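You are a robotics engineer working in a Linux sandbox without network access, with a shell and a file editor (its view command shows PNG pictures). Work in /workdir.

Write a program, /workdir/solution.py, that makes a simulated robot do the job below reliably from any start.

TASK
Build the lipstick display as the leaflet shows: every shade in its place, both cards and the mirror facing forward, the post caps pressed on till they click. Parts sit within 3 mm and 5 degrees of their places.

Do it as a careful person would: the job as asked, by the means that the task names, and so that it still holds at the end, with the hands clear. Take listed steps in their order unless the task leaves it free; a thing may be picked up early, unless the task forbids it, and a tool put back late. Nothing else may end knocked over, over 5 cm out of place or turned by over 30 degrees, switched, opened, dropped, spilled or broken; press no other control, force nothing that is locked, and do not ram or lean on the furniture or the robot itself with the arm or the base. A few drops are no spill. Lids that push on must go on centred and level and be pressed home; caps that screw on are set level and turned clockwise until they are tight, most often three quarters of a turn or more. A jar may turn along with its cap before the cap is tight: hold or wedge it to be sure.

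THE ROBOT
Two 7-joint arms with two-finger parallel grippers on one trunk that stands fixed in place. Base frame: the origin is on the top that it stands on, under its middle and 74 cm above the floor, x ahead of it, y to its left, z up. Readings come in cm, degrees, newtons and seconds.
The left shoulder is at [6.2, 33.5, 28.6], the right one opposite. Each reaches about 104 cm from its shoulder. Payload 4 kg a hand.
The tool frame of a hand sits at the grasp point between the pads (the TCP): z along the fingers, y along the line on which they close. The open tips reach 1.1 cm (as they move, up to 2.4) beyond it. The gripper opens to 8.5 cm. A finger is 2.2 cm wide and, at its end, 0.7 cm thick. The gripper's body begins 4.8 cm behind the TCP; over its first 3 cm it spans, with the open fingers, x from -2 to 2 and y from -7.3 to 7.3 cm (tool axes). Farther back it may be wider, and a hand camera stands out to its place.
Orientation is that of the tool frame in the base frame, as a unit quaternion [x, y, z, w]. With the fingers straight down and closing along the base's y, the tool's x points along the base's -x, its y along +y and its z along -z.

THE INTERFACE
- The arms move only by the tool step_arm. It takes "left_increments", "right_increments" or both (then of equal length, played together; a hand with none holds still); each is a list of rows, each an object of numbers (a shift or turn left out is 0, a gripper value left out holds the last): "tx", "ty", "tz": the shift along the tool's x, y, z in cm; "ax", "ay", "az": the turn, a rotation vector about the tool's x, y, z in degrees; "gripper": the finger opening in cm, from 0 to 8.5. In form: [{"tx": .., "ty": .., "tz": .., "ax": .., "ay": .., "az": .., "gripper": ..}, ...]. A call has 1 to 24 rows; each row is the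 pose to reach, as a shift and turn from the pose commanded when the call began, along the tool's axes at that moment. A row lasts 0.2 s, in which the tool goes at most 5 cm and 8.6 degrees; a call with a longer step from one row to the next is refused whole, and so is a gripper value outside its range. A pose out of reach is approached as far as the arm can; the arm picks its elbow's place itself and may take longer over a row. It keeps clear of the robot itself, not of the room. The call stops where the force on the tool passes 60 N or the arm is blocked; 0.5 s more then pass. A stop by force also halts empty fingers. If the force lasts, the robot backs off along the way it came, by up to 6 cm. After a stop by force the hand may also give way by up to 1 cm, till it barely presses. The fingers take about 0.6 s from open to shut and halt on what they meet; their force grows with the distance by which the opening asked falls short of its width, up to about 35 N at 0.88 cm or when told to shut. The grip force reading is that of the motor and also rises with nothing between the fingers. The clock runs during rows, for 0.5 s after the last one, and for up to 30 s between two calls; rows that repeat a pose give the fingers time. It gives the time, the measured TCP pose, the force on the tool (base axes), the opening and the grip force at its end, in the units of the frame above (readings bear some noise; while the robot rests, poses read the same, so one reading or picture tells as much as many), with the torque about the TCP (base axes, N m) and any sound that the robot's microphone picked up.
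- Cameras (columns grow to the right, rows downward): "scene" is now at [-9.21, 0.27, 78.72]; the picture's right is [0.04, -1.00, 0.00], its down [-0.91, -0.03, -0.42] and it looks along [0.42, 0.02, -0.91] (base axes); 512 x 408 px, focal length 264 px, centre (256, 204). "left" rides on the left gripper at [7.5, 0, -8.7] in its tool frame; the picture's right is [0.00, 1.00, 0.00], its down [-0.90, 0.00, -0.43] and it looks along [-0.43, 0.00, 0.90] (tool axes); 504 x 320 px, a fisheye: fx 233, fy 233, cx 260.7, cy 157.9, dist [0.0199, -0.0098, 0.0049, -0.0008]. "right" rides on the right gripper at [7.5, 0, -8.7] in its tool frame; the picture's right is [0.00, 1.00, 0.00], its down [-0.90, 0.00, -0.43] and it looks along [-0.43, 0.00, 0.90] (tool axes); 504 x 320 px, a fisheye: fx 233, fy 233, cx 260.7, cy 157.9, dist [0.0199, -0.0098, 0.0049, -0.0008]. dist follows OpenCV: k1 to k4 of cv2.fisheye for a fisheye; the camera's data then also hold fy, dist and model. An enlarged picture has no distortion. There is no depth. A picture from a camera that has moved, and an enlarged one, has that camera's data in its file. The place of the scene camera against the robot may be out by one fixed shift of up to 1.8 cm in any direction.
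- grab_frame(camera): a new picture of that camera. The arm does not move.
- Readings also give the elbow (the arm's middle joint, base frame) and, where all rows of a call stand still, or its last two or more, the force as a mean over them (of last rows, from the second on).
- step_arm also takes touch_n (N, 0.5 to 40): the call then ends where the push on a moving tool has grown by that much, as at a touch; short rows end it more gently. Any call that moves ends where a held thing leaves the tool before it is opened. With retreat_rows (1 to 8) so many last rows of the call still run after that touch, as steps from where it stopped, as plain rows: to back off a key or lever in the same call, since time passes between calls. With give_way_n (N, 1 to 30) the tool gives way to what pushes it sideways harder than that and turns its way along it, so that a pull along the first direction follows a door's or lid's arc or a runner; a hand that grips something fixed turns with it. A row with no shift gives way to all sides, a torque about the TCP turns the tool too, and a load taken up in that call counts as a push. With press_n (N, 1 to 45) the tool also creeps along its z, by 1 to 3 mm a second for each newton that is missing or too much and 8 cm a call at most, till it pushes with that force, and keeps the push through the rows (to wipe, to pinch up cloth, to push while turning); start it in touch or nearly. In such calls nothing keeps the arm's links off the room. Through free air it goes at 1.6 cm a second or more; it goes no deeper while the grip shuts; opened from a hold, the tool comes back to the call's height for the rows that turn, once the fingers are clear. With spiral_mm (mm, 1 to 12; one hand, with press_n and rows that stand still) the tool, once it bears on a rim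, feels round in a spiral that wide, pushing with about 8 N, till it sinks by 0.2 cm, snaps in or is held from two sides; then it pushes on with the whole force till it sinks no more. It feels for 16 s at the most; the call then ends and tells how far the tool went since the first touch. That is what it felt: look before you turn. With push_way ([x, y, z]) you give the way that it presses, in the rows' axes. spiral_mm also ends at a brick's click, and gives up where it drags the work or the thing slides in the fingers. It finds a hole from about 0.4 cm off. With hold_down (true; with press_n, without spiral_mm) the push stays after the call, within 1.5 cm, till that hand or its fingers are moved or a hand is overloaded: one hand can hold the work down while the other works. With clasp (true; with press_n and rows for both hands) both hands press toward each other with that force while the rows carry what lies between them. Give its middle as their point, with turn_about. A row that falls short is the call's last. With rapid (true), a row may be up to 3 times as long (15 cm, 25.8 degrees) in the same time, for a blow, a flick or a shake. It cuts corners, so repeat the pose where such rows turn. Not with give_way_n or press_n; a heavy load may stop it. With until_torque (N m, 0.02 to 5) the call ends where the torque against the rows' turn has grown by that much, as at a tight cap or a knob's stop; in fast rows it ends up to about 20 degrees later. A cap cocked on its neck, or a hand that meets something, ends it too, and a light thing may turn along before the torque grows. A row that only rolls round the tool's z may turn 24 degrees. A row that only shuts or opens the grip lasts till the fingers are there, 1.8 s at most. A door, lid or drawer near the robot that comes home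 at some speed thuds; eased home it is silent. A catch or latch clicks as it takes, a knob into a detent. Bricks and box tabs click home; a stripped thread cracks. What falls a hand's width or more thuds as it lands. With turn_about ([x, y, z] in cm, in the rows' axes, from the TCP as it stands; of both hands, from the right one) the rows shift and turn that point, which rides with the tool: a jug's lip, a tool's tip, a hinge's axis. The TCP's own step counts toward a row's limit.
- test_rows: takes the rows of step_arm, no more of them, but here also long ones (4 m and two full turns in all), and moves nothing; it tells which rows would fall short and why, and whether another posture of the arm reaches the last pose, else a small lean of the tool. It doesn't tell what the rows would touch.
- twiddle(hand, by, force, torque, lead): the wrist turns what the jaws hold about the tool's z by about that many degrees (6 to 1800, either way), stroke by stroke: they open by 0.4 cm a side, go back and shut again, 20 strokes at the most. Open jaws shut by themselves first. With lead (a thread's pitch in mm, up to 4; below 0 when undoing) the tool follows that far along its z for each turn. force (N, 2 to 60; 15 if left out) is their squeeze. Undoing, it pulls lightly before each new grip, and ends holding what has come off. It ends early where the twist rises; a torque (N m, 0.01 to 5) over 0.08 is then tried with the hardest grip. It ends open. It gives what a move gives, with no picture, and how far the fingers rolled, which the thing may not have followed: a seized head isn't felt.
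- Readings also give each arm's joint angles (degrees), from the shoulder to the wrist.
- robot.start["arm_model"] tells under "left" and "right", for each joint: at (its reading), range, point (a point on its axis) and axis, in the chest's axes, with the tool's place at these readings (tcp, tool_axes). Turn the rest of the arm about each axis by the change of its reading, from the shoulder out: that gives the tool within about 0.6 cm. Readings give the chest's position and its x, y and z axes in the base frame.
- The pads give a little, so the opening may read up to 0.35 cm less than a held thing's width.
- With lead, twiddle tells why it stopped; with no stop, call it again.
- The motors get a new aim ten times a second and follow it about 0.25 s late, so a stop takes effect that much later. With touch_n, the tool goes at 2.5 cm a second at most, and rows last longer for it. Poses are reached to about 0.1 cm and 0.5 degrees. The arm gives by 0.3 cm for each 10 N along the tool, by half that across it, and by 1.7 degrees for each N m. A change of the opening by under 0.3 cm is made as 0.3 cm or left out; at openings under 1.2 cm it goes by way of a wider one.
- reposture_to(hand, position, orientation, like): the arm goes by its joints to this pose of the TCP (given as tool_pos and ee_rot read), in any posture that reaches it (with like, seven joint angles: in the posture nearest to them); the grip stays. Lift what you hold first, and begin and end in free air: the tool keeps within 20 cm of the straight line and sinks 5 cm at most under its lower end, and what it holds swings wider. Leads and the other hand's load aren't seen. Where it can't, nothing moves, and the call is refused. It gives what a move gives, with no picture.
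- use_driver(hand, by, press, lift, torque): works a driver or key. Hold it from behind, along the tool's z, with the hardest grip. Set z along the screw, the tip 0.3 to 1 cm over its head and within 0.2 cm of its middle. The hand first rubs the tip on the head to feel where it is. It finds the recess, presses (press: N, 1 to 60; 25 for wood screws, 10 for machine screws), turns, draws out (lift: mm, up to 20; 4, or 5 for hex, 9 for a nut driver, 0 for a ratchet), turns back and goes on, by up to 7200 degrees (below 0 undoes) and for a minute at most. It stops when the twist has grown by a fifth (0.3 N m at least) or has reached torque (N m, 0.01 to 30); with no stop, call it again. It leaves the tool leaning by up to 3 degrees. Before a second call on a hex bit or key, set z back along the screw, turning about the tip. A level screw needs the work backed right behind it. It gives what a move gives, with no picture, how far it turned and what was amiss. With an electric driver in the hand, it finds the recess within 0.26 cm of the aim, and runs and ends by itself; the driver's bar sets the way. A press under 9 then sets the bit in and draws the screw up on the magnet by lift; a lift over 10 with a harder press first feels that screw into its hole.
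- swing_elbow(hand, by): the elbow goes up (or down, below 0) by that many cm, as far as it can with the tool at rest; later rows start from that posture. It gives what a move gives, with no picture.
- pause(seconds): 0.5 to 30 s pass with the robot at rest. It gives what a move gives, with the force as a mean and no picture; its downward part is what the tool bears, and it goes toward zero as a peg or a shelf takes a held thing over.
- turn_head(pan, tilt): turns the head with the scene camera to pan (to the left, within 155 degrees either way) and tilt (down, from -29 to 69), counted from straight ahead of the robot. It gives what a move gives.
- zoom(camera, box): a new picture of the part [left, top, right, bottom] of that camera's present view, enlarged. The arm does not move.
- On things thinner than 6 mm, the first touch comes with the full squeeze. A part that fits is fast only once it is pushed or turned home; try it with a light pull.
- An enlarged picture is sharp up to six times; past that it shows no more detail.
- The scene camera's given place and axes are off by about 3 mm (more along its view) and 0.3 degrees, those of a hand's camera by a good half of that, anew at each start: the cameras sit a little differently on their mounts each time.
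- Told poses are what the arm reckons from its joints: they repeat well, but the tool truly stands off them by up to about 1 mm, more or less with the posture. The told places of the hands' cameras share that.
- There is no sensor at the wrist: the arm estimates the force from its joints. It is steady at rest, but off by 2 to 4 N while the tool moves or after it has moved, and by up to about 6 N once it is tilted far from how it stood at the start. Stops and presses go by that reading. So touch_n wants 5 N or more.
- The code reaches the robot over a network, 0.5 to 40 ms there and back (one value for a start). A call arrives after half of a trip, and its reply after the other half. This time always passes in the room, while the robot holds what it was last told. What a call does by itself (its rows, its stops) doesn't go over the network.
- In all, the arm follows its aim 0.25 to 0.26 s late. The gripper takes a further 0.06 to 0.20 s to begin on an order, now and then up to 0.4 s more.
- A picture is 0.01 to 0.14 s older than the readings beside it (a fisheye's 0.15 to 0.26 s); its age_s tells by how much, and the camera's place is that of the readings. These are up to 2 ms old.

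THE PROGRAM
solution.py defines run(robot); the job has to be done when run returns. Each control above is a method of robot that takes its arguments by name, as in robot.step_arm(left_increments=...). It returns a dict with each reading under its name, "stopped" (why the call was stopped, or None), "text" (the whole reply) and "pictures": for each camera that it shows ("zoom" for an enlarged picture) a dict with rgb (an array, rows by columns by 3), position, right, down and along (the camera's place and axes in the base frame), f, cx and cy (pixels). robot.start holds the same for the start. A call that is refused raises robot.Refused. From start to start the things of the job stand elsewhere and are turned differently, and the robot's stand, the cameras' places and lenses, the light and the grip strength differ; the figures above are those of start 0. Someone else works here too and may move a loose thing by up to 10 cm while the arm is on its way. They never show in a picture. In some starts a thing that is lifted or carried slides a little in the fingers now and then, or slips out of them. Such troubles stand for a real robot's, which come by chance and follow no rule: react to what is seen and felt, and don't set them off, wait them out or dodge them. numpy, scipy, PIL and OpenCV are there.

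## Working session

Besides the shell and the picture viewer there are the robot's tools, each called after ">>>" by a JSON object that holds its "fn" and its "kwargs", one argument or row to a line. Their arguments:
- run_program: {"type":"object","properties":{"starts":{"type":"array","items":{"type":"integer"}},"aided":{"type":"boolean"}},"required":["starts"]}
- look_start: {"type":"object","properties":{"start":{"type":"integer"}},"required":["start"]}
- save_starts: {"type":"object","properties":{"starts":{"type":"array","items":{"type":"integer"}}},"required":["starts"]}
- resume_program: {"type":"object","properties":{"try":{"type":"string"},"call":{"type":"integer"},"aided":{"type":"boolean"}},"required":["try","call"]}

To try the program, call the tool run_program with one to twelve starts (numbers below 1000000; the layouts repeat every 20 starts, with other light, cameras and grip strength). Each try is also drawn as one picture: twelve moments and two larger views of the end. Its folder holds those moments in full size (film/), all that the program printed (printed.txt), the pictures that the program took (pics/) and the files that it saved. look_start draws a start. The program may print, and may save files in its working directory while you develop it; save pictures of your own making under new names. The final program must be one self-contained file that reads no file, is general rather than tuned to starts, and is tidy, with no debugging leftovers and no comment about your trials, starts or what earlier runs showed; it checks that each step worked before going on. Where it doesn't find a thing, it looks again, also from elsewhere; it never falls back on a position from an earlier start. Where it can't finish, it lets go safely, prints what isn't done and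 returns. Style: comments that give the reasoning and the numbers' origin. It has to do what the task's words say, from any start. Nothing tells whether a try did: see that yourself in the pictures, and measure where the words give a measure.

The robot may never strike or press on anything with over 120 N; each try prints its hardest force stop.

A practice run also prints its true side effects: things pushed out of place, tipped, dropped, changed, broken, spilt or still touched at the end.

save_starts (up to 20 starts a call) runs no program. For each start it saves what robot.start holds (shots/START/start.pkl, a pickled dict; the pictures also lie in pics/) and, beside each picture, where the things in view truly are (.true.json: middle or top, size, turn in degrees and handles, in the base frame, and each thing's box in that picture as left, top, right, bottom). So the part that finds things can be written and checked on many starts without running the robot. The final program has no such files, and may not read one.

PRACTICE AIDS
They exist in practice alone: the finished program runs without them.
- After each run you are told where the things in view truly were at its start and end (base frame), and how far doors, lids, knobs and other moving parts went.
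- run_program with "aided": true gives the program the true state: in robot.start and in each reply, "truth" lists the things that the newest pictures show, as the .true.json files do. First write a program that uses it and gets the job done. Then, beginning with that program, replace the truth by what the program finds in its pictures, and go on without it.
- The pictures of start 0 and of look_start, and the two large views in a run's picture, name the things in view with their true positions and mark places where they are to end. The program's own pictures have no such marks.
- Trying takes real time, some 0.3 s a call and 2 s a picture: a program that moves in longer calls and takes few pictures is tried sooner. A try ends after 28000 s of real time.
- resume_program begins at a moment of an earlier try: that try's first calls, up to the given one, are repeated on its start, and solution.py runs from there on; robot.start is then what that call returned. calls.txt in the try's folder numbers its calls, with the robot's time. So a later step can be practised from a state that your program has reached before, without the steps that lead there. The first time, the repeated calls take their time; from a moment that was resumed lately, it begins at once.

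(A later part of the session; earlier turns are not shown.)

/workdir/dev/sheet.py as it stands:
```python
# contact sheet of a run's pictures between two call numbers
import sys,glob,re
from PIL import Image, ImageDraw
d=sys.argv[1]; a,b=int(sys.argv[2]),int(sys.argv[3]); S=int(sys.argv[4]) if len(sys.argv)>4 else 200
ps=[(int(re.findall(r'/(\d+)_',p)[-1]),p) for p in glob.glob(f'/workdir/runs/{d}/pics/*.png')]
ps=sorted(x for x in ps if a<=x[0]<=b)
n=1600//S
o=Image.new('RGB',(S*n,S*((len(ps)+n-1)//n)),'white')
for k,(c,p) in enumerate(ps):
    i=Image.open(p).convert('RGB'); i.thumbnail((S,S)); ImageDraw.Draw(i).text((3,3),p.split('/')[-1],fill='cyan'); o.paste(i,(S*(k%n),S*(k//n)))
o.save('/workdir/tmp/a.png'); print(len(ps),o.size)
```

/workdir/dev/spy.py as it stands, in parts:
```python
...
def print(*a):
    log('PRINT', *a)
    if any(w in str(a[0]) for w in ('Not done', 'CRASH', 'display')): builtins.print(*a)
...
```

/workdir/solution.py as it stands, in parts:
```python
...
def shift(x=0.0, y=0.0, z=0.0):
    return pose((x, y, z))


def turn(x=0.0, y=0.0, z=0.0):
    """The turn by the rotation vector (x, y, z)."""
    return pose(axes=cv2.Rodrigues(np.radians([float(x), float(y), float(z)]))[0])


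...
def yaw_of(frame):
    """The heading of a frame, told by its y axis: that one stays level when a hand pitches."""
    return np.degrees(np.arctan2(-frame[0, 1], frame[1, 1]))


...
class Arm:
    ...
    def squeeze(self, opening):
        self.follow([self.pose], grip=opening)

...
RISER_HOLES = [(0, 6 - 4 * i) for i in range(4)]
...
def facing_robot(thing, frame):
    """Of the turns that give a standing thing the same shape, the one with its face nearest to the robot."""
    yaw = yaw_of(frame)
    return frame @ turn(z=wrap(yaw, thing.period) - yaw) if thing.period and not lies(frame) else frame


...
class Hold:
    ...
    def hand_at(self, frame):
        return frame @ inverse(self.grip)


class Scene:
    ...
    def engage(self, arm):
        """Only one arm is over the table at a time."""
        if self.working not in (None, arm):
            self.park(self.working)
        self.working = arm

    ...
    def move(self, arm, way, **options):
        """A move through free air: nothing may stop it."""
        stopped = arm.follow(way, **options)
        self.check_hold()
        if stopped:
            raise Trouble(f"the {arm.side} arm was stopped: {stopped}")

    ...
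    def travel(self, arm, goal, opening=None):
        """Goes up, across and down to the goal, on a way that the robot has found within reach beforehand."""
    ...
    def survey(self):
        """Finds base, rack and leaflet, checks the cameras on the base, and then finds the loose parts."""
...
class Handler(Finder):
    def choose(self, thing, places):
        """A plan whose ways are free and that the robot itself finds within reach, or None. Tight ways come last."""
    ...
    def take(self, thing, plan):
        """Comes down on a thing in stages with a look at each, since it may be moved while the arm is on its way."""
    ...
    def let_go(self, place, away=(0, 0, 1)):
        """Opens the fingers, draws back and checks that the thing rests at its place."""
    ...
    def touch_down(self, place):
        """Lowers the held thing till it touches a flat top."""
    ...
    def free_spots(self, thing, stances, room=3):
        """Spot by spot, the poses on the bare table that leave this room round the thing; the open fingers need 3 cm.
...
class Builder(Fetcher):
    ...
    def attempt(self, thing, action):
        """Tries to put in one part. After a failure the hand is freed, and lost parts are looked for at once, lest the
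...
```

>>> {"fn": "run_program", "kwargs": {
  "starts": [90,92,93,94]
}}

```text
start 90: the program ran to its end; ended at 1608 s after 1380 calls; force stops 0; side effects: none; picture: runs/075_start90/film.png
truly, at the start (base frame, cm): grooved post middle [42.0, 40.0, 8.9], turned -90.0 degrees; grooved post middle [42.0, 34.0, 8.9], turned -90.0 degrees; header card middle [46.3, 31.5, 4.0], turned -90.0 degrees; shade strip middle [37.7, 31.5, 2.4], turned -90.0 degrees; round mirror middle [42.0, 24.5, 6.6], turned -90.0 degrees; gloss riser middle [11.9, 19.7, 2.2], turned 169.0 degrees; wand pot middle [14.2, -3.3, 3.4], turned 41.0 degrees; red tester lipstick middle [14.9, -20.0, 3.6], turned -86.0 degrees; orange tester lipstick middle [28.4, -35.1, 3.6], turned -93.0 degrees; pink tester lipstick middle [36.0, -39.2, 3.6], turned -121.0 degrees; purple tester lipstick middle [19.4, -36.2, 3.6], turned -33.0 degrees; beige tester lipstick middle [18.1, -40.9, 3.6], turned 72.0 degrees; brown tester lipstick middle [34.4, -32.5, 3.6], turned 13.0 degrees; pink tester gloss middle [42.7, -37.4, 3.9], turned -97.0 degrees; orange tester gloss middle [38.2, -44.4, 3.9], turned -101.0 degrees; red tester gloss middle [29.1, -28.1, 3.9], turned -56.0 degrees
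truly, at the end (base frame, cm): grooved post middle [39.2, 10.5, 9.2], turned -90.0 degrees; grooved post middle [39.2, -12.5, 9.2], turned 90.0 degrees; header card middle [39.2, -1.0, 13.1], turned -90.0 degrees; shade strip middle [25.7, -1.1, 2.7], turned -90.0 degrees; round mirror middle [33.0, -13.8, 6.9], turned -90.0 degrees; gloss riser middle [34.0, -1.0, 3.0], turned -90.0 degrees; wand pot middle [33.0, 11.7, 4.2], turned 89.0 degrees; red tester lipstick middle [28.7, 8.0, 4.4], turned -71.0 degrees; orange tester lipstick middle [28.8, 4.4, 4.4], turned -138.0 degrees; pink tester lipstick middle [28.7, 0.8, 4.4], turned -46.0 degrees; purple tester lipstick middle [28.8, -2.8, 4.4], turned 162.0 degrees; beige tester lipstick middle [28.8, -6.4, 4.4], turned -138.0 degrees; brown tester lipstick middle [28.7, -10.0, 4.4], turned 133.0 degrees; pink tester gloss middle [34.0, 5.1, 7.3], turned -90.0 degrees; orange tester gloss middle [34.0, 1.0, 7.3], turned -90.0 degrees; red tester gloss middle [34.0, -3.0, 7.3], turned -90.0 degrees
Trouble: the wand pot is not at the place where it should be.
The display is built.

start 92: the program ran to its end; ended at 1331 s after 1140 calls; force stops 0; side effects: none; picture: runs/075_start92/film.png
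truly, at the start (base frame, cm): grooved post middle [42.0, 35.0, 8.9], turned -90.0 degrees; grooved post middle [42.0, 29.0, 8.9], turned -90.0 degrees; header card middle [46.3, 26.5, 4.0], turned -90.0 degrees; shade strip middle [37.7, 26.5, 2.4], turned -90.0 degrees; round mirror middle [42.0, 19.5, 6.6], turned -90.0 degrees; gloss riser middle [25.7, 31.3, 2.2], turned -94.0 degrees; wand pot middle [61.4, 13.7, 3.4], turned -131.0 degrees; red tester lipstick middle [21.0, -1.9, 3.6], turned -73.0 degrees; orange tester lipstick middle [25.4, -44.2, 3.6], turned -150.0 degrees; pink tester lipstick middle [46.7, -21.4, 3.6], turned -43.0 degrees; purple tester lipstick middle [8.2, -6.1, 3.6], turned -49.0 degrees; beige tester lipstick middle [19.3, -27.7, 3.6], turned 4.0 degrees; brown tester lipstick middle [32.6, -37.3, 3.6], turned 99.0 degrees; pink tester gloss middle [36.5, -43.0, 3.9], turned -127.0 degrees; orange tester gloss middle [45.9, -39.9, 3.9], turned -123.0 degrees; red tester gloss middle [42.2, -27.9, 3.9], turned -85.0 degrees
truly, at the end (base frame, cm): grooved post middle [39.2, 5.5, 9.2], turned -90.0 degrees; grooved post middle [39.2, -17.5, 9.2], turned 90.0 degrees; header card middle [39.2, -6.1, 13.1], turned -90.0 degrees; shade strip middle [25.7, -6.0, 2.7], turned -90.0 degrees; round mirror middle [33.0, -18.8, 6.9], turned -90.0 degrees; gloss riser middle [34.0, -6.1, 3.0], turned -90.0 degrees; wand pot middle [33.0, 6.7, 4.2], turned -176.0 degrees; red tester lipstick middle [28.7, 2.9, 4.4], turned -73.0 degrees; orange tester lipstick middle [28.8, -0.6, 4.4], turned 46.0 degrees; pink tester lipstick middle [28.8, -4.2, 4.4], turned 2.0 degrees; purple tester lipstick middle [28.7, -7.8, 4.4], turned 101.0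 degrees; beige tester lipstick middle [28.8, -11.4, 4.4], turned 109.0 degrees; brown tester lipstick middle [28.8, -15.0, 4.4], turned -126.0 degrees; pink tester gloss middle [34.0, -0.1, 7.3], turned -89.0 degrees; orange tester gloss middle [34.1, -4.1, 7.3], turned -89.0 degrees; red tester gloss middle [34.0, -8.1, 7.3], turned -90.0 degrees
The display is built.

start 93: the program ran to its end; ended at 1422 s after 1210 calls; force stops 0; side effects: none; picture: runs/075_start93/film.png
truly, at the start (base frame, cm): grooved post middle [32.0, 50.0, 8.9], turned -90.0 degrees; grooved post middle [32.0, 44.0, 8.9], turned -90.0 degrees; header card middle [36.3, 41.5, 4.0], turned -90.0 degrees; shade strip middle [27.7, 41.5, 2.4], turned -90.0 degrees; round mirror middle [32.0, 34.5, 6.6], turned -90.0 degrees; gloss riser middle [-3.8, 46.6, 2.2], turned 79.0 degrees; wand pot middle [45.2, 23.7, 3.4], turned -159.0 degrees; red tester lipstick middle [14.1, -21.0, 3.6], turned -144.0 degrees; orange tester lipstick middle [19.4, -28.8, 3.6], turned 151.0 degrees; pink tester lipstick middle [21.9, -21.5, 3.6], turned -61.0 degrees; beige tester lipstick middle [9.0, -14.8, 3.6], turned -1.0 degrees; brown tester lipstick middle [15.5, -14.9, 3.6], turned -112.0 degrees; pink tester gloss middle [26.6, -18.5, 3.9], turned -124.0 degrees; orange tester gloss middle [30.7, -36.9, 3.9], turned -64.0 degrees; red tester gloss middle [27.6, -14.1, 3.9], turned -95.0 degrees; purple tester gloss middle [31.8, -18.5, 3.9], turned -100.0 degrees
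truly, at the end (base frame, cm): grooved post middle [29.2, 20.5, 9.2], turned -90.0 degrees; grooved post middle [29.2, -2.5, 9.2], turned 90.0 degrees; header card middle [29.2, 8.9, 13.1], turned -90.0 degrees; shade strip middle [15.7, 9.0, 2.7], turned -90.0 degrees; round mirror middle [23.0, -3.8, 6.9], turned -90.0 degrees; gloss riser middle [23.9, 8.9, 3.0], turned -90.0 degrees; wand pot middle [23.0, 21.9, 4.2], turned 141.0 degrees; red tester lipstick middle [18.8, 18.0, 4.4], turned 171.0 degrees; orange tester lipstick middle [18.8, 14.4, 4.4], turned 31.0 degrees; pink tester lipstick middle [18.8, 10.8, 4.4], turned -106.0 degrees; purple tester lipstick middle [18.8, 7.2, 4.4], turned -113.0 degrees; beige tester lipstick middle [18.8, 3.7, 4.4], turned -46.0 degrees; brown tester lipstick middle [18.8, 0.0, 4.4], turned -68.0 degrees; pink tester gloss middle [24.0, 15.0, 7.3], turned -90.0 degrees; orange tester gloss middle [23.9, 10.9, 7.3], turned -90.0 degrees; red tester gloss middle [23.9, 6.9, 7.3], turned -90.0 degrees
The display is built.

start 94: the program ran to its end; ended at 1408 s after 1159 calls; force stops 0; side effects: none; picture: runs/075_start94/film.png
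truly, at the start (base frame, cm): grooved post middle [42.0, 30.0, 8.9], turned -90.0 degrees; grooved post middle [42.0, 24.0, 8.9], turned -90.0 degrees; header card middle [46.3, 21.5, 4.0], turned -90.0 degrees; shade strip middle [37.7, 21.5, 2.4], turned -90.0 degrees; round mirror middle [42.0, 14.5, 6.6], turned -90.0 degrees; gloss riser middle [56.7, 20.2, 2.2], turned 32.0 degrees; wand pot middle [26.8, 15.4, 3.4], turned 92.0 degrees; red tester lipstick middle [16.6, -33.4, 3.6], turned -148.0 degrees; orange tester lipstick middle [33.4, -40.1, 3.6], turned -107.0 degrees; pink tester lipstick middle [31.2, -32.6, 3.6], turned -167.0 degrees; purple tester lipstick middle [13.2, -43.5, 3.6], turned 25.0 degrees; beige tester lipstick middle [18.4, -51.7, 3.6], turned -156.0 degrees; brown tester lipstick middle [23.3, -51.2, 3.6], turned 2.0 degrees; pink tester gloss middle [35.0, -46.1, 3.9], turned -91.0 degrees; orange tester gloss middle [30.9, -46.6, 3.9], turned -60.0 degrees; red tester gloss middle [35.8, -30.1, 3.9], turned -73.0 degrees
truly, at the end (base frame, cm): grooved post middle [39.2, 0.5, 9.2], turned -90.0 degrees; grooved post middle [39.2, -22.5, 9.2], turned 90.0 degrees; header card middle [39.2, -11.0, 13.1], turned -90.0 degrees; shade strip middle [25.7, -11.0, 2.7], turned -90.0 degrees; round mirror middle [33.0, -23.8, 6.9], turned -90.0 degrees; gloss riser middle [34.0, -11.0, 3.0], turned -90.0 degrees; wand pot middle [33.0, 1.9, 4.2], turned 153.0 degrees; red tester lipstick middle [28.8, -1.9, 4.4], turned -102.0 degrees; orange tester lipstick middle [28.8, -5.6, 4.4], turned 43.0 degrees; pink tester lipstick middle [28.8, -9.3, 4.4], turned -32.0 degrees; purple tester lipstick middle [28.8, -12.8, 4.4], turned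 -155.0 degrees; beige tester lipstick middle [28.8, -16.4, 4.4], turned -6.0 degrees; brown tester lipstick middle [28.8, -20.0, 4.4], turned -13.0 degrees; pink tester gloss middle [34.0, -5.0, 7.3], turned -90.0 degrees; orange tester gloss middle [34.0, -9.0, 7.3], turned -90.0 degrees; red tester gloss middle [34.0, -13.0, 7.3], turned -90.0 degrees
The display is built.
```

```bash
cd /workdir && cat > dev/exp_front.py <<'EOF'


def run(robot):
    B = Builder(robot)
    B.survey()
    B.attempt(B.riser, B.set_riser)
    keep = B.lettering
    def spy(g, frame):
        r = keep(g, frame); print("   lettering", g.name, round(yaw_of(frame)), round(float(r), 2)); return r
    B.lettering = spy
    for g, hole, yaw in zip(B.glosses, RISER_HOLES, (None, 180, 90)):
        try:
            if yaw:
                plan = B.choose(g, [g.pose @ turn(z=yaw)])
                B.take(g, plan); B.let_go(B.touch_down(plan.place))
                print("TEST turned", g.name, "to", round(yaw_of(g.pose)))
                g.haunts, g.pose = (facing_robot(g, g.pose),), None
            else:
                for poses in itertools.islice(B.free_spots(g, [turn(z=90)], 8), 10):
                    if plan := B.choose(g, poses):
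                        break
                B.take(g, plan); arm = B.hold.arm
                B.travel(arm, B.hold.hand_at(shift(z=3) @ plan.place))
                B.move(arm, [arm.pose @ turn(y=25)])
                B.hold = None; arm.squeeze(6); B.move(arm, [shift(z=8) @ arm.pose])
                print("TEST dropped", g.name)
                g.haunts = (plan.place,)
        except Trouble as t:
            print("TEST trouble", t); g.pose = None; g.haunts = getattr(t, "haunts", ())
        for _ in range(5):
            if g not in B.done:
                B.attempt(g, partial(B.into_riser, hole=hole))
        print("TEST", g.name, "done" if g in B.done else "NOT done")
    B.engage(None)
EOF
cat src/*.py dev/exp_front.py > solution.py && python -m py_compile solution.py
```

```text
(no output)
```

>>> {"fn": "run_program", "kwargs": {
  "starts": [89,75],
  "aided": true
}}

```text
start 89: the program ran to its end; ended at 854 s after 765 calls; force stops 0; side effects: none; picture: runs/076_start89/film.png
truly, at the start (base frame, cm): grooved post middle [37.0, 35.0, 8.9], turned -90.0 degrees; grooved post middle [37.0, 29.0, 8.9], turned -90.0 degrees; header card middle [41.3, 26.5, 4.0], turned -90.0 degrees; shade strip middle [32.7, 26.5, 2.4], turned -90.0 degrees; round mirror middle [37.0, 19.5, 6.6], turned -90.0 degrees; gloss riser middle [11.1, 20.9, 2.2], turned -157.0 degrees; wand pot middle [47.4, 25.4, 3.4], turned -76.0 degrees; red tester lipstick middle [48.7, -10.9, 3.6], turned -50.0 degrees; orange tester lipstick middle [11.8, -3.5, 3.6], turned -123.0 degrees; pink tester lipstick middle [13.7, -27.4, 3.6], turned 43.0 degrees; purple tester lipstick middle [23.4, -46.3, 3.6], turned 13.0 degrees; beige tester lipstick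 middle [15.1, -44.7, 3.6], turned -1.0 degrees; brown tester lipstick middle [27.7, -36.1, 3.6], turned 11.0 degrees; pink tester gloss middle [36.9, -43.1, 3.9], turned -54.0 degrees; orange tester gloss middle [26.5, -41.7, 3.9], turned -74.0 degrees; red tester gloss middle [39.9, -16.0, 3.9], turned -57.0 degrees
truly, at the end (base frame, cm): grooved post middle [37.0, 35.0, 8.9], turned -90.0 degrees; grooved post middle [37.0, 29.0, 8.9], turned -90.0 degrees; header card middle [41.3, 26.5, 4.0], turned -90.0 degrees; shade strip middle [32.7, 26.5, 2.4], turned -90.0 degrees; round mirror middle [37.0, 19.5, 6.6], turned -90.0 degrees; gloss riser middle [29.0, -5.9, 3.0], turned -90.0 degrees; wand pot middle [47.4, 25.4, 3.4], turned -76.0 degrees; red tester lipstick middle [48.7, -10.9, 3.6], turned -50.0 degrees; orange tester lipstick middle [11.8, -3.5, 3.6], turned -123.0 degrees; pink tester lipstick middle [13.7, -27.4, 3.6], turned 43.0 degrees; purple tester lipstick middle [23.4, -46.3, 3.6], turned 13.0 degrees; beige tester lipstick middle [15.1, -44.7, 3.6], turned -1.0 degrees; brown tester lipstick middle [27.7, -36.1, 3.6], turned 11.0 degrees; pink tester gloss middle [29.0, 0.1, 7.3], turned -90.0 degrees; orange tester gloss middle [29.0, -4.0, 7.3], turned -90.0 degrees; red tester gloss middle [29.0, -7.9, 7.3], turned -91.0 degrees
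TEST dropped pink gloss
   lettering pink gloss 90 0.94
   lettering pink gloss 180 0.77
   lettering pink gloss -90 2.9
   lettering pink gloss 0 1.01
TEST pink gloss done
TEST turned orange gloss to -165
   lettering orange gloss 13 1.01
   lettering orange gloss 103 0.96
   lettering orange gloss -167 8.05
   lettering orange gloss -77 0.83
TEST orange gloss done
TEST turned red gloss to 124
   lettering red gloss 35 1.19
   lettering red gloss 125 10.53
   lettering red gloss -145 1.07
   lettering red gloss -55 1.04
TEST red gloss done

start 75: the program ran to its end; ended at 948 s after 896 calls; force stops 0; side effects: none; picture: runs/076_start75/film.png
truly, at the start (base frame, cm): grooved post middle [32.0, 40.0, 8.9], turned -90.0 degrees; grooved post middle [32.0, 34.0, 8.9], turned -90.0 degrees; header card middle [36.3, 31.5, 4.0], turned -90.0 degrees; shade strip middle [27.7, 31.5, 2.4], turned -90.0 degrees; round mirror middle [32.0, 24.5, 6.6], turned -90.0 degrees; gloss riser middle [45.0, 0.1, 2.2], turned -20.0 degrees; wand pot middle [44.3, 27.2, 3.4], turned 93.0 degrees; red tester lipstick middle [13.1, -29.5, 3.6], turned -103.0 degrees; orange tester lipstick middle [26.0, -22.0, 3.6], turned -79.0 degrees; pink tester lipstick middle [18.7, -25.8, 3.6], turned -148.0 degrees; purple tester lipstick middle [-0.9, -38.4, 3.6], turned 115.0 degrees; beige tester lipstick middle [18.9, -38.2, 3.6], turned -106.0 degrees; brown tester lipstick middle [24.9, -48.5, 3.6], turned 2.0 degrees; pink tester gloss middle [25.4, -36.8, 3.9], turned -59.0 degrees; orange tester gloss middle [29.9, -43.9, 3.9], turned -84.0 degrees; red tester gloss middle [34.7, -13.3, 3.9], turned -82.0 degrees
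truly, at the end (base frame, cm): grooved post middle [32.0, 40.0, 8.9], turned -90.0 degrees; grooved post middle [32.0, 34.0, 8.9], turned -90.0 degrees; header card middle [36.3, 31.5, 4.0], turned -90.0 degrees; shade strip middle [27.7, 31.5, 2.4], turned -90.0 degrees; round mirror middle [32.0, 24.5, 6.6], turned -90.0 degrees; gloss riser middle [43.9, -5.8, 2.2], turned -20.0 degrees; wand pot middle [44.3, 27.2, 3.4], turned 93.0 degrees; red tester lipstick middle [13.1, -29.5, 3.6], turned -103.0 degrees; orange tester lipstick middle [26.0, -22.0, 3.6], turned -79.0 degrees; pink tester lipstick middle [18.7, -25.8, 3.6], turned -148.0 degrees; purple tester lipstick middle [-0.9, -38.4, 3.6], turned 115.0 degrees; beige tester lipstick middle [18.9, -38.2, 3.6], turned -106.0 degrees; brown tester lipstick middle [24.9, -48.5, 3.6], turned 2.0 degrees; pink tester gloss middle [38.3, -3.7, 6.5], turned -20.0 degrees; orange tester gloss middle [42.0, -5.2, 6.5], turned -20.0 degrees; red tester gloss middle [45.7, -6.5, 6.5], turned -21.0 degrees
Trouble: the gloss riser is not at the place where it should be.
TEST dropped pink gloss
   lettering pink gloss -120 1.02
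   lettering pink gloss -30 1.69
   lettering pink gloss 60 1.02
   lettering pink gloss 150 0.85
TEST pink gloss done
TEST turned orange gloss to -175
   lettering orange gloss 3 0.88
   lettering orange gloss 93 1.04
   lettering orange gloss -177 9.41
   lettering orange gloss -87 0.92
TEST orange gloss done
TEST turned red gloss to 101
   lettering red gloss 9 0.7
   lettering red gloss 99 4.55
   lettering red gloss -171 0.95
   lettering red gloss -81 0.87
TEST red gloss done
```

```bash
cd /workdir && cat src/*.py > solution.py && md5sum solution.py
```

```text
a625b20542b932ba576b091e965eeede  solution.py
```

>>> {"fn": "run_program", "kwargs": {
  "starts": [96,97,98,99]
}}

```text
start 96: the program ran to its end; ended at 1354 s after 1148 calls; force stops 0; side effects: none; picture: runs/077_start96/film.png
truly, at the start (base frame, cm): grooved post middle [42.0, 40.0, 8.9], turned -90.0 degrees; grooved post middle [42.0, 34.0, 8.9], turned -90.0 degrees; header card middle [46.3, 31.5, 4.0], turned -90.0 degrees; shade strip middle [37.7, 31.5, 2.4], turned -90.0 degrees; round mirror middle [42.0, 24.5, 6.6], turned -90.0 degrees; gloss riser middle [61.9, 30.6, 2.2], turned 118.0 degrees; wand pot middle [30.2, 26.1, 3.4], turned -129.0 degrees; red tester lipstick middle [13.7, -26.0, 3.6], turned -91.0 degrees; orange tester lipstick middle [15.5, -4.3, 3.6], turned -104.0 degrees; pink tester lipstick middle [28.9, -21.0, 3.6], turned -112.0 degrees; purple tester lipstick middle [21.5, -15.5, 3.6], turned 87.0 degrees; beige tester lipstick middle [15.6, 1.1, 3.6], turned -59.0 degrees; brown tester lipstick middle [19.2, -38.2, 3.6], turned -163.0 degrees; pink tester gloss middle [30.7, -37.5, 3.9], turned -65.0 degrees; orange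 tester gloss middle [36.0, -36.2, 3.9], turned -83.0 degrees; red tester gloss middle [42.0, -21.7, 3.9], turned -99.0 degrees
truly, at the end (base frame, cm): grooved post middle [39.2, 10.5, 9.2], turned -90.0 degrees; grooved post middle [39.2, -12.5, 9.2], turned 90.0 degrees; header card middle [39.3, -1.0, 13.1], turned -90.0 degrees; shade strip middle [25.7, -1.1, 2.7], turned -90.0 degrees; round mirror middle [33.0, -13.8, 6.9], turned -90.0 degrees; gloss riser middle [33.9, -1.0, 3.0], turned 90.0 degrees; wand pot middle [32.9, 11.8, 4.2], turned 5.0 degrees; red tester lipstick middle [28.8, 8.0, 4.4], turned -30.0 degrees; orange tester lipstick middle [28.8, 4.4, 4.4], turned -119.0 degrees; pink tester lipstick middle [28.8, 0.9, 4.4], turned -8.0 degrees; purple tester lipstick middle [28.8, -2.8, 4.4], turned 162.0 degrees; beige tester lipstick middle [28.8, -6.4, 4.4], turned -89.0 degrees; brown tester lipstick middle [28.8, -9.9, 4.4], turned -28.0 degrees; pink tester gloss middle [33.9, 4.9, 7.3], turned -90.0 degrees; orange tester gloss middle [33.9, 0.9, 7.3], turned -90.0 degrees; red tester gloss middle [33.9, -3.0, 7.3], turned -90.0 degrees
The display is built.

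start 97: the program ran to its end; ended at 1364 s after 1159 calls; force stops 0; side effects: none; picture: runs/077_start97/film.png
truly, at the start (base frame, cm): grooved post middle [42.0, 40.0, 8.9], turned -90.0 degrees; grooved post middle [42.0, 34.0, 8.9], turned -90.0 degrees; header card middle [46.3, 31.5, 4.0], turned -90.0 degrees; shade strip middle [37.7, 31.5, 2.4], turned -90.0 degrees; round mirror middle [42.0, 24.5, 6.6], turned -90.0 degrees; gloss riser middle [44.9, 49.9, 2.2], turned 164.0 degrees; wand pot middle [47.4, 8.8, 3.4], turned -109.0 degrees; red tester lipstick middle [34.1, -34.3, 3.6], turned -9.0 degrees; orange tester lipstick middle [17.1, -23.3, 3.6], turned -173.0 degrees; pink tester lipstick middle [33.0, -44.3, 3.6], turned 137.0 degrees; purple tester lipstick middle [30.6, -38.6, 3.6], turned 118.0 degrees; beige tester lipstick middle [33.0, -51.8, 3.6], turned -85.0 degrees; brown tester lipstick middle [54.0, 2.5, 3.6], turned 161.0 degrees; pink tester gloss middle [37.0, -40.0, 3.9], turned -92.0 degrees; orange tester gloss middle [44.2, -46.4, 3.9], turned -72.0 degrees; red tester gloss middle [39.6, -24.0, 3.9], turned -88.0 degrees
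truly, at the end (base frame, cm): grooved post middle [39.2, 10.5, 9.2], turned -90.0 degrees; grooved post middle [39.2, -12.5, 9.2], turned 90.0 degrees; header card middle [39.2, -1.0, 13.1], turned -90.0 degrees; shade strip middle [25.7, -1.0, 2.7], turned -90.0 degrees; round mirror middle [33.0, -13.8, 6.9], turned -90.0 degrees; gloss riser middle [34.0, -0.9, 3.0], turned 90.0 degrees; wand pot middle [32.9, 11.8, 4.2], turned 41.0 degrees; pink tester lipstick middle [28.8, 0.8, 4.4], turned -177.0 degrees; purple tester lipstick middle [28.8, -2.8, 4.4], turned 177.0 degrees; beige tester lipstick middle [28.8, -6.4, 4.4], turned -10.0 degrees; brown tester lipstick middle [28.8, -10.0, 4.4], turned -110.0 degrees; pink tester gloss middle [34.1, 5.1, 7.3], turned -90.0 degrees; red tester gloss middle [34.0, -3.0, 7.3], turned -90.0 degrees; purple tester gloss middle [34.0, -6.9, 7.3], turned -90.0 degrees; post cap middle [39.2, -12.5, 17.9], turned -81.0 degrees; post cap middle [39.2, 10.5, 17.9], turned 65.0 degrees
The display is built.

start 98: the program ran to its end; ended at 1332 s after 1146 calls; force stops 0; side effects: none; picture: runs/077_start98/film.png
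truly, at the start (base frame, cm): grooved post middle [42.0, 35.0, 8.9], turned -90.0 degrees; grooved post middle [42.0, 29.0, 8.9], turned -90.0 degrees; header card middle [46.3, 26.5, 4.0], turned -90.0 degrees; shade strip middle [37.7, 26.5, 2.4], turned -90.0 degrees; round mirror middle [42.0, 19.5, 6.6], turned -90.0 degrees; gloss riser middle [29.3, 29.1, 2.2], turned 84.0 degrees; wand pot middle [11.1, -4.6, 3.4], turned -148.0 degrees; red tester lipstick middle [29.4, -29.8, 3.6], turned 127.0 degrees; orange tester lipstick middle [36.0, -49.0, 3.6], turned -3.0 degrees; pink tester lipstick middle [30.9, -37.3, 3.6], turned 32.0 degrees; purple tester lipstick middle [35.1, -60.9, 3.6], turned -147.0 degrees; beige tester lipstick middle [16.8, -4.1, 3.6], turned 46.0 degrees; brown tester lipstick middle [47.3, -10.6, 3.6], turned -140.0 degrees; pink tester gloss middle [45.5, -43.9, 3.9], turned -93.0 degrees; orange tester gloss middle [41.8, -48.4, 3.9], turned -91.0 degrees; red tester gloss middle [34.9, -26.5, 3.9], turned -62.0 degrees
truly, at the end (base frame, cm): grooved post middle [39.2, 5.5, 9.2], turned -90.0 degrees; grooved post middle [39.2, -17.5, 9.2], turned 90.0 degrees; header card middle [39.2, -6.0, 13.1], turned -90.0 degrees; shade strip middle [25.7, -6.0, 2.7], turned -90.0 degrees; round mirror middle [33.0, -18.8, 6.9], turned -90.0 degrees; gloss riser middle [34.1, -5.9, 3.0], turned 90.0 degrees; wand pot middle [33.0, 6.9, 4.2], turned -27.0 degrees; red tester lipstick middle [28.8, 3.1, 4.4], turned -157.0 degrees; orange tester lipstick middle [28.8, -0.5, 4.4], turned 87.0 degrees; pink tester lipstick middle [28.8, -4.2, 4.4], turned -178.0 degrees; purple tester lipstick middle [28.8, -7.7, 4.4], turned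 19.0 degrees; beige tester lipstick middle [28.8, -11.4, 4.4], turned 16.0 degrees; brown tester lipstick middle [28.8, -14.9, 4.4], turned -50.0 degrees; pink tester gloss middle [34.1, 0.1, 7.3], turned -90.0 degrees; orange tester gloss middle [34.1, -4.0, 7.3], turned -90.0 degrees; red tester gloss middle [34.1, -8.0, 7.3], turned -90.0 degrees
The display is built.

start 99: the program ran to its end; ended at 3972 s after 3763 calls; force stops 0; side effects: lb cap1 on the floor; picture: runs/077_start99/film.png
truly, at the start (base frame, cm): grooved post middle [42.0, 50.0, 8.9], turned -90.0 degrees; grooved post middle [42.0, 44.0, 8.9], turned -90.0 degrees; header card middle [46.3, 41.5, 4.0], turned -90.0 degrees; shade strip middle [37.7, 41.5, 2.4], turned -90.0 degrees; round mirror middle [42.0, 34.5, 6.6], turned -90.0 degrees; gloss riser middle [12.8, 51.3, 2.2], turned -174.0 degrees; wand pot middle [49.6, 14.0, 3.4], turned -25.0 degrees; red tester lipstick middle [12.3, 3.8, 3.6], turned -37.0 degrees; orange tester lipstick middle [18.0, 5.8, 3.6], turned 132.0 degrees; pink tester lipstick middle [26.6, -35.4, 3.6], turned -126.0 degrees; purple tester lipstick middle [16.6, -0.7, 3.6], turned -115.0 degrees; beige tester lipstick middle [24.8, -26.3, 3.6], turned 36.0 degrees; brown tester lipstick middle [26.9, -13.0, 3.6], turned -165.0 degrees; pink tester gloss middle [30.7, -18.3, 3.9], turned -119.0 degrees; orange tester gloss middle [33.5, -32.8, 3.9], turned -117.0 degrees; red tester gloss middle [33.4, -11.6, 3.9], turned -127.0 degrees
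truly, at the end (base frame, cm): grooved post middle [39.2, 20.5, 9.2], turned -90.0 degrees; grooved post middle [39.2, -2.5, 9.2], turned 90.0 degrees; header card middle [39.2, 9.0, 13.1], turned -90.0 degrees; shade strip middle [25.7, 9.1, 2.7], turned -90.0 degrees; round mirror middle [32.9, -3.8, 6.9], turned -90.0 degrees; gloss riser middle [33.9, 9.0, 3.0], turned 90.0 degrees; wand pot middle [33.0, 21.8, 4.2], turned 125.0 degrees; red tester lipstick middle [28.8, 18.0, 4.4], turned 53.0 degrees; orange tester lipstick middle [28.8, 14.5, 4.4], turned 72.0 degrees; purple tester lipstick middle [28.9, 7.3, 4.4], turned -100.0 degrees; beige tester lipstick middle [28.8, 3.6, 4.4], turned 141.0 degrees; brown tester lipstick middle [28.8, 0.0, 4.4], turned -93.0 degrees; pink tester gloss middle [33.9, 15.0, 7.3], turned -90.0 degrees; orange tester gloss middle [33.9, 11.0, 7.3], turned -90.0 degrees; red tester gloss middle [33.9, 7.0, 7.3], turned -90.0 degrees; purple tester gloss middle [33.9, 3.0, 7.3], turned -90.0 degrees
Trouble: the post cap is not at the place where it should be.
Trouble: the post cap has slipped out of the fingers.
Trouble: the post cap is nowhere to be seen.
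Trouble: the post cap is nowhere to be seen.
Trouble: the post cap is nowhere to be seen.
Trouble: the post cap is nowhere to be seen.
Trouble: the post cap is nowhere to be seen.
Trouble: the post cap is nowhere to be seen.
Trouble: the post cap is nowhere to be seen.
Trouble: the fingers closed to 0.0 cm, not on the post cap.
Trouble: the post cap is not at the place where it should be.
Trouble: no arm can bring the post cap to its place.
Trouble: no arm can bring the post cap to its place.
Trouble: no arm can bring the post cap to its place.
Trouble: no arm can bring the post cap to its place.
Trouble: no arm can bring the post cap to its place.
Not done: post cap.
```

```bash
cd /workdir && grep -n -i -E "thud|sound" runs/077_start99/calls.txt | head; python dev/sheet.py 077_start99 395 640 200; md5sum solution.py
```

```text
46 (1600, 1200)
a625b20542b932ba576b091e965eeede  solution.py
```

View /workdir/tmp/a.png

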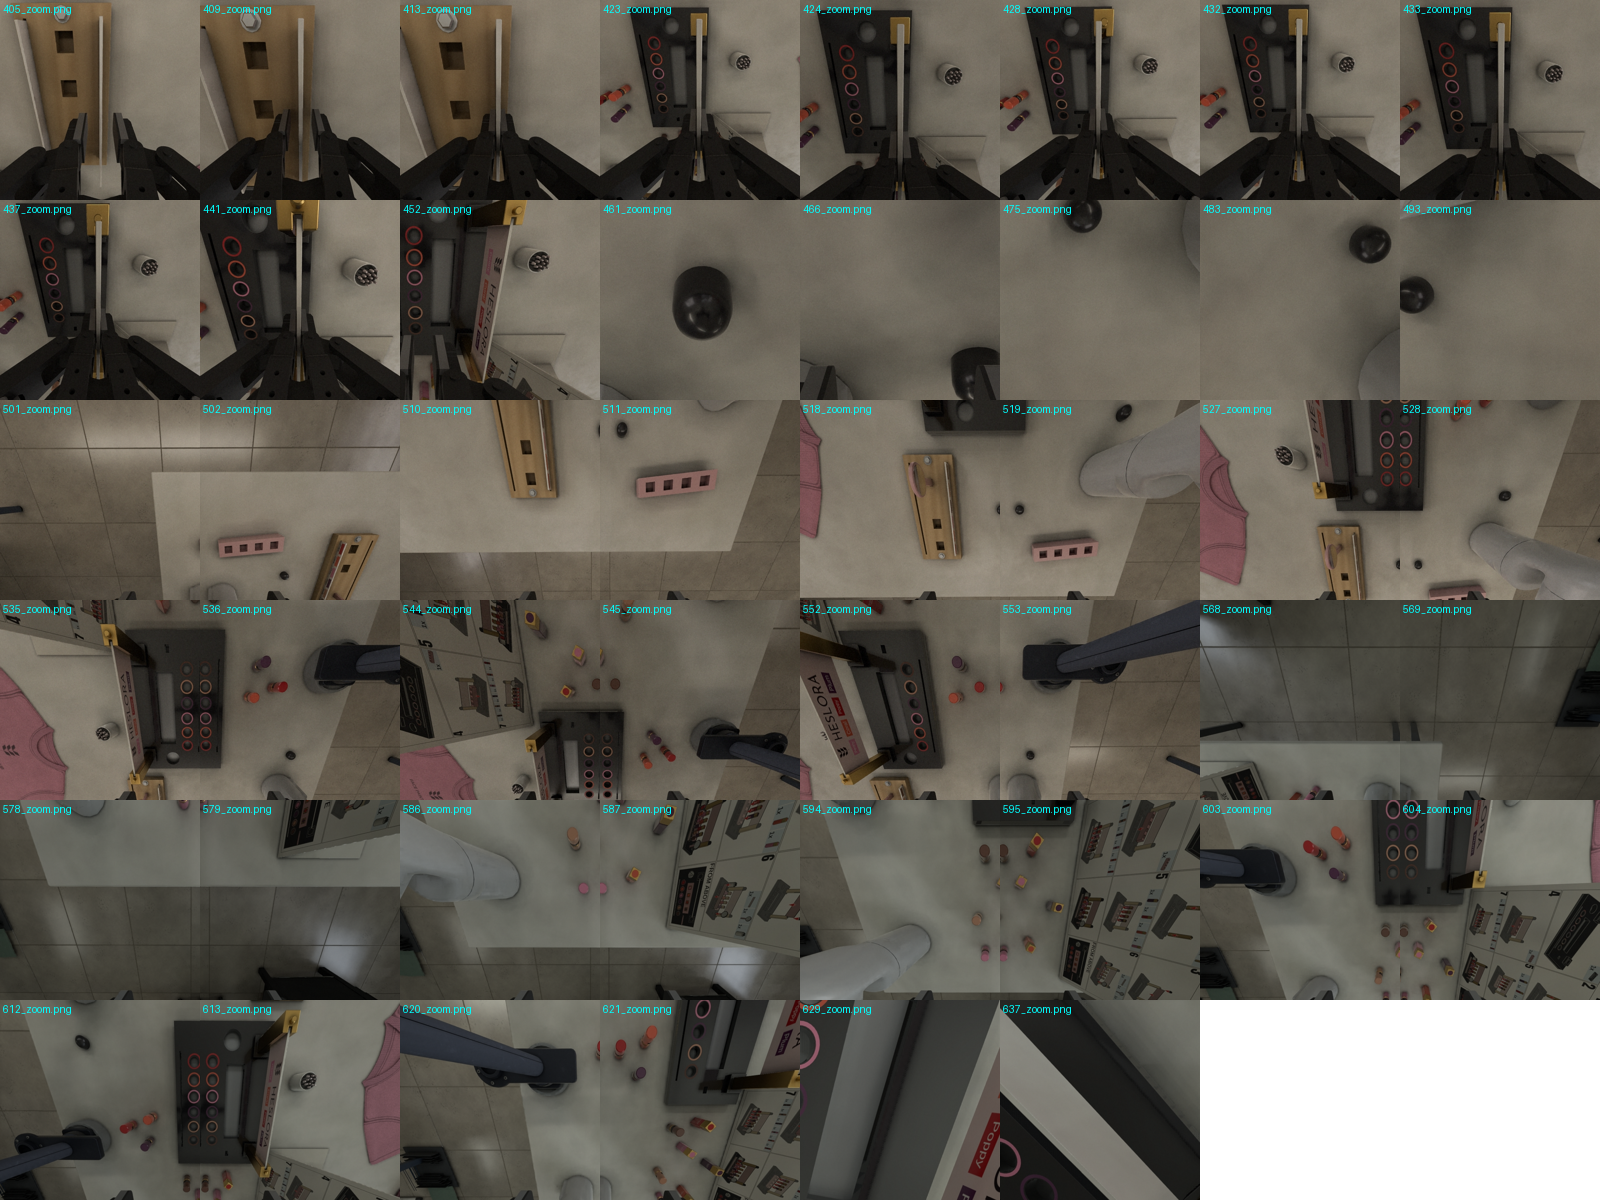

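```bash
cd /workdir && python dev/sheet.py 077_start99 640 1010 200; grep -n "" runs/077_start99/calls.txt | sed -n '760,800p' | cut -c1-60 | tr '\n' ';'
```

```text
61 (1600, 1600)
760:760 813.9 s test_rows;761:761 814.6 s step_arm;762:762 820.7 s step_arm;763:763 821.5 s swing_elbow;764:764 822.4 s step_arm;765:765 823.4 s pause;766:766 823.4 s zoom;767:767 823.4 s zoom;768:768 823.4 s test_rows;769:769 824.1 s step_arm;770:770 825.6 s step_arm;771:771 826.4 s swing_elbow;772:772 827.3 s step_arm;773:773 828.3 s pause;774:774 828.3 s zoom;775:775 828.3 s zoom;776:776 828.3 s test_rows;777:777 829.0 s step_arm;778:778 831.3 s step_arm;779:779 832.1 s swing_elbow;780:780 833.0 s step_arm;781:781 834.0 s pause;782:782 834.0 s zoom;783:783 834.0 s zoom;784:784 834.0 s test_rows;785:785 834.8 s step_arm;786:786 836.2 s step_arm;787:787 837.0 s swing_elbow;788:788 840.3 s reposture_to;789:789 841.2 s step_arm;790:790 842.2 s pause;791:791 842.2 s zoom;792:792 842.2 s zoom;793:793 842.2 s test_rows;794:794 843.0 s step_arm;795:795 844.6 s step_arm;796:796 846.3 s swing_elbow;797:797 848.1 s reposture_to;798:798 849.0 s step_arm;799:799 850.0 s pause;800:800 850.0 s zoom;
```

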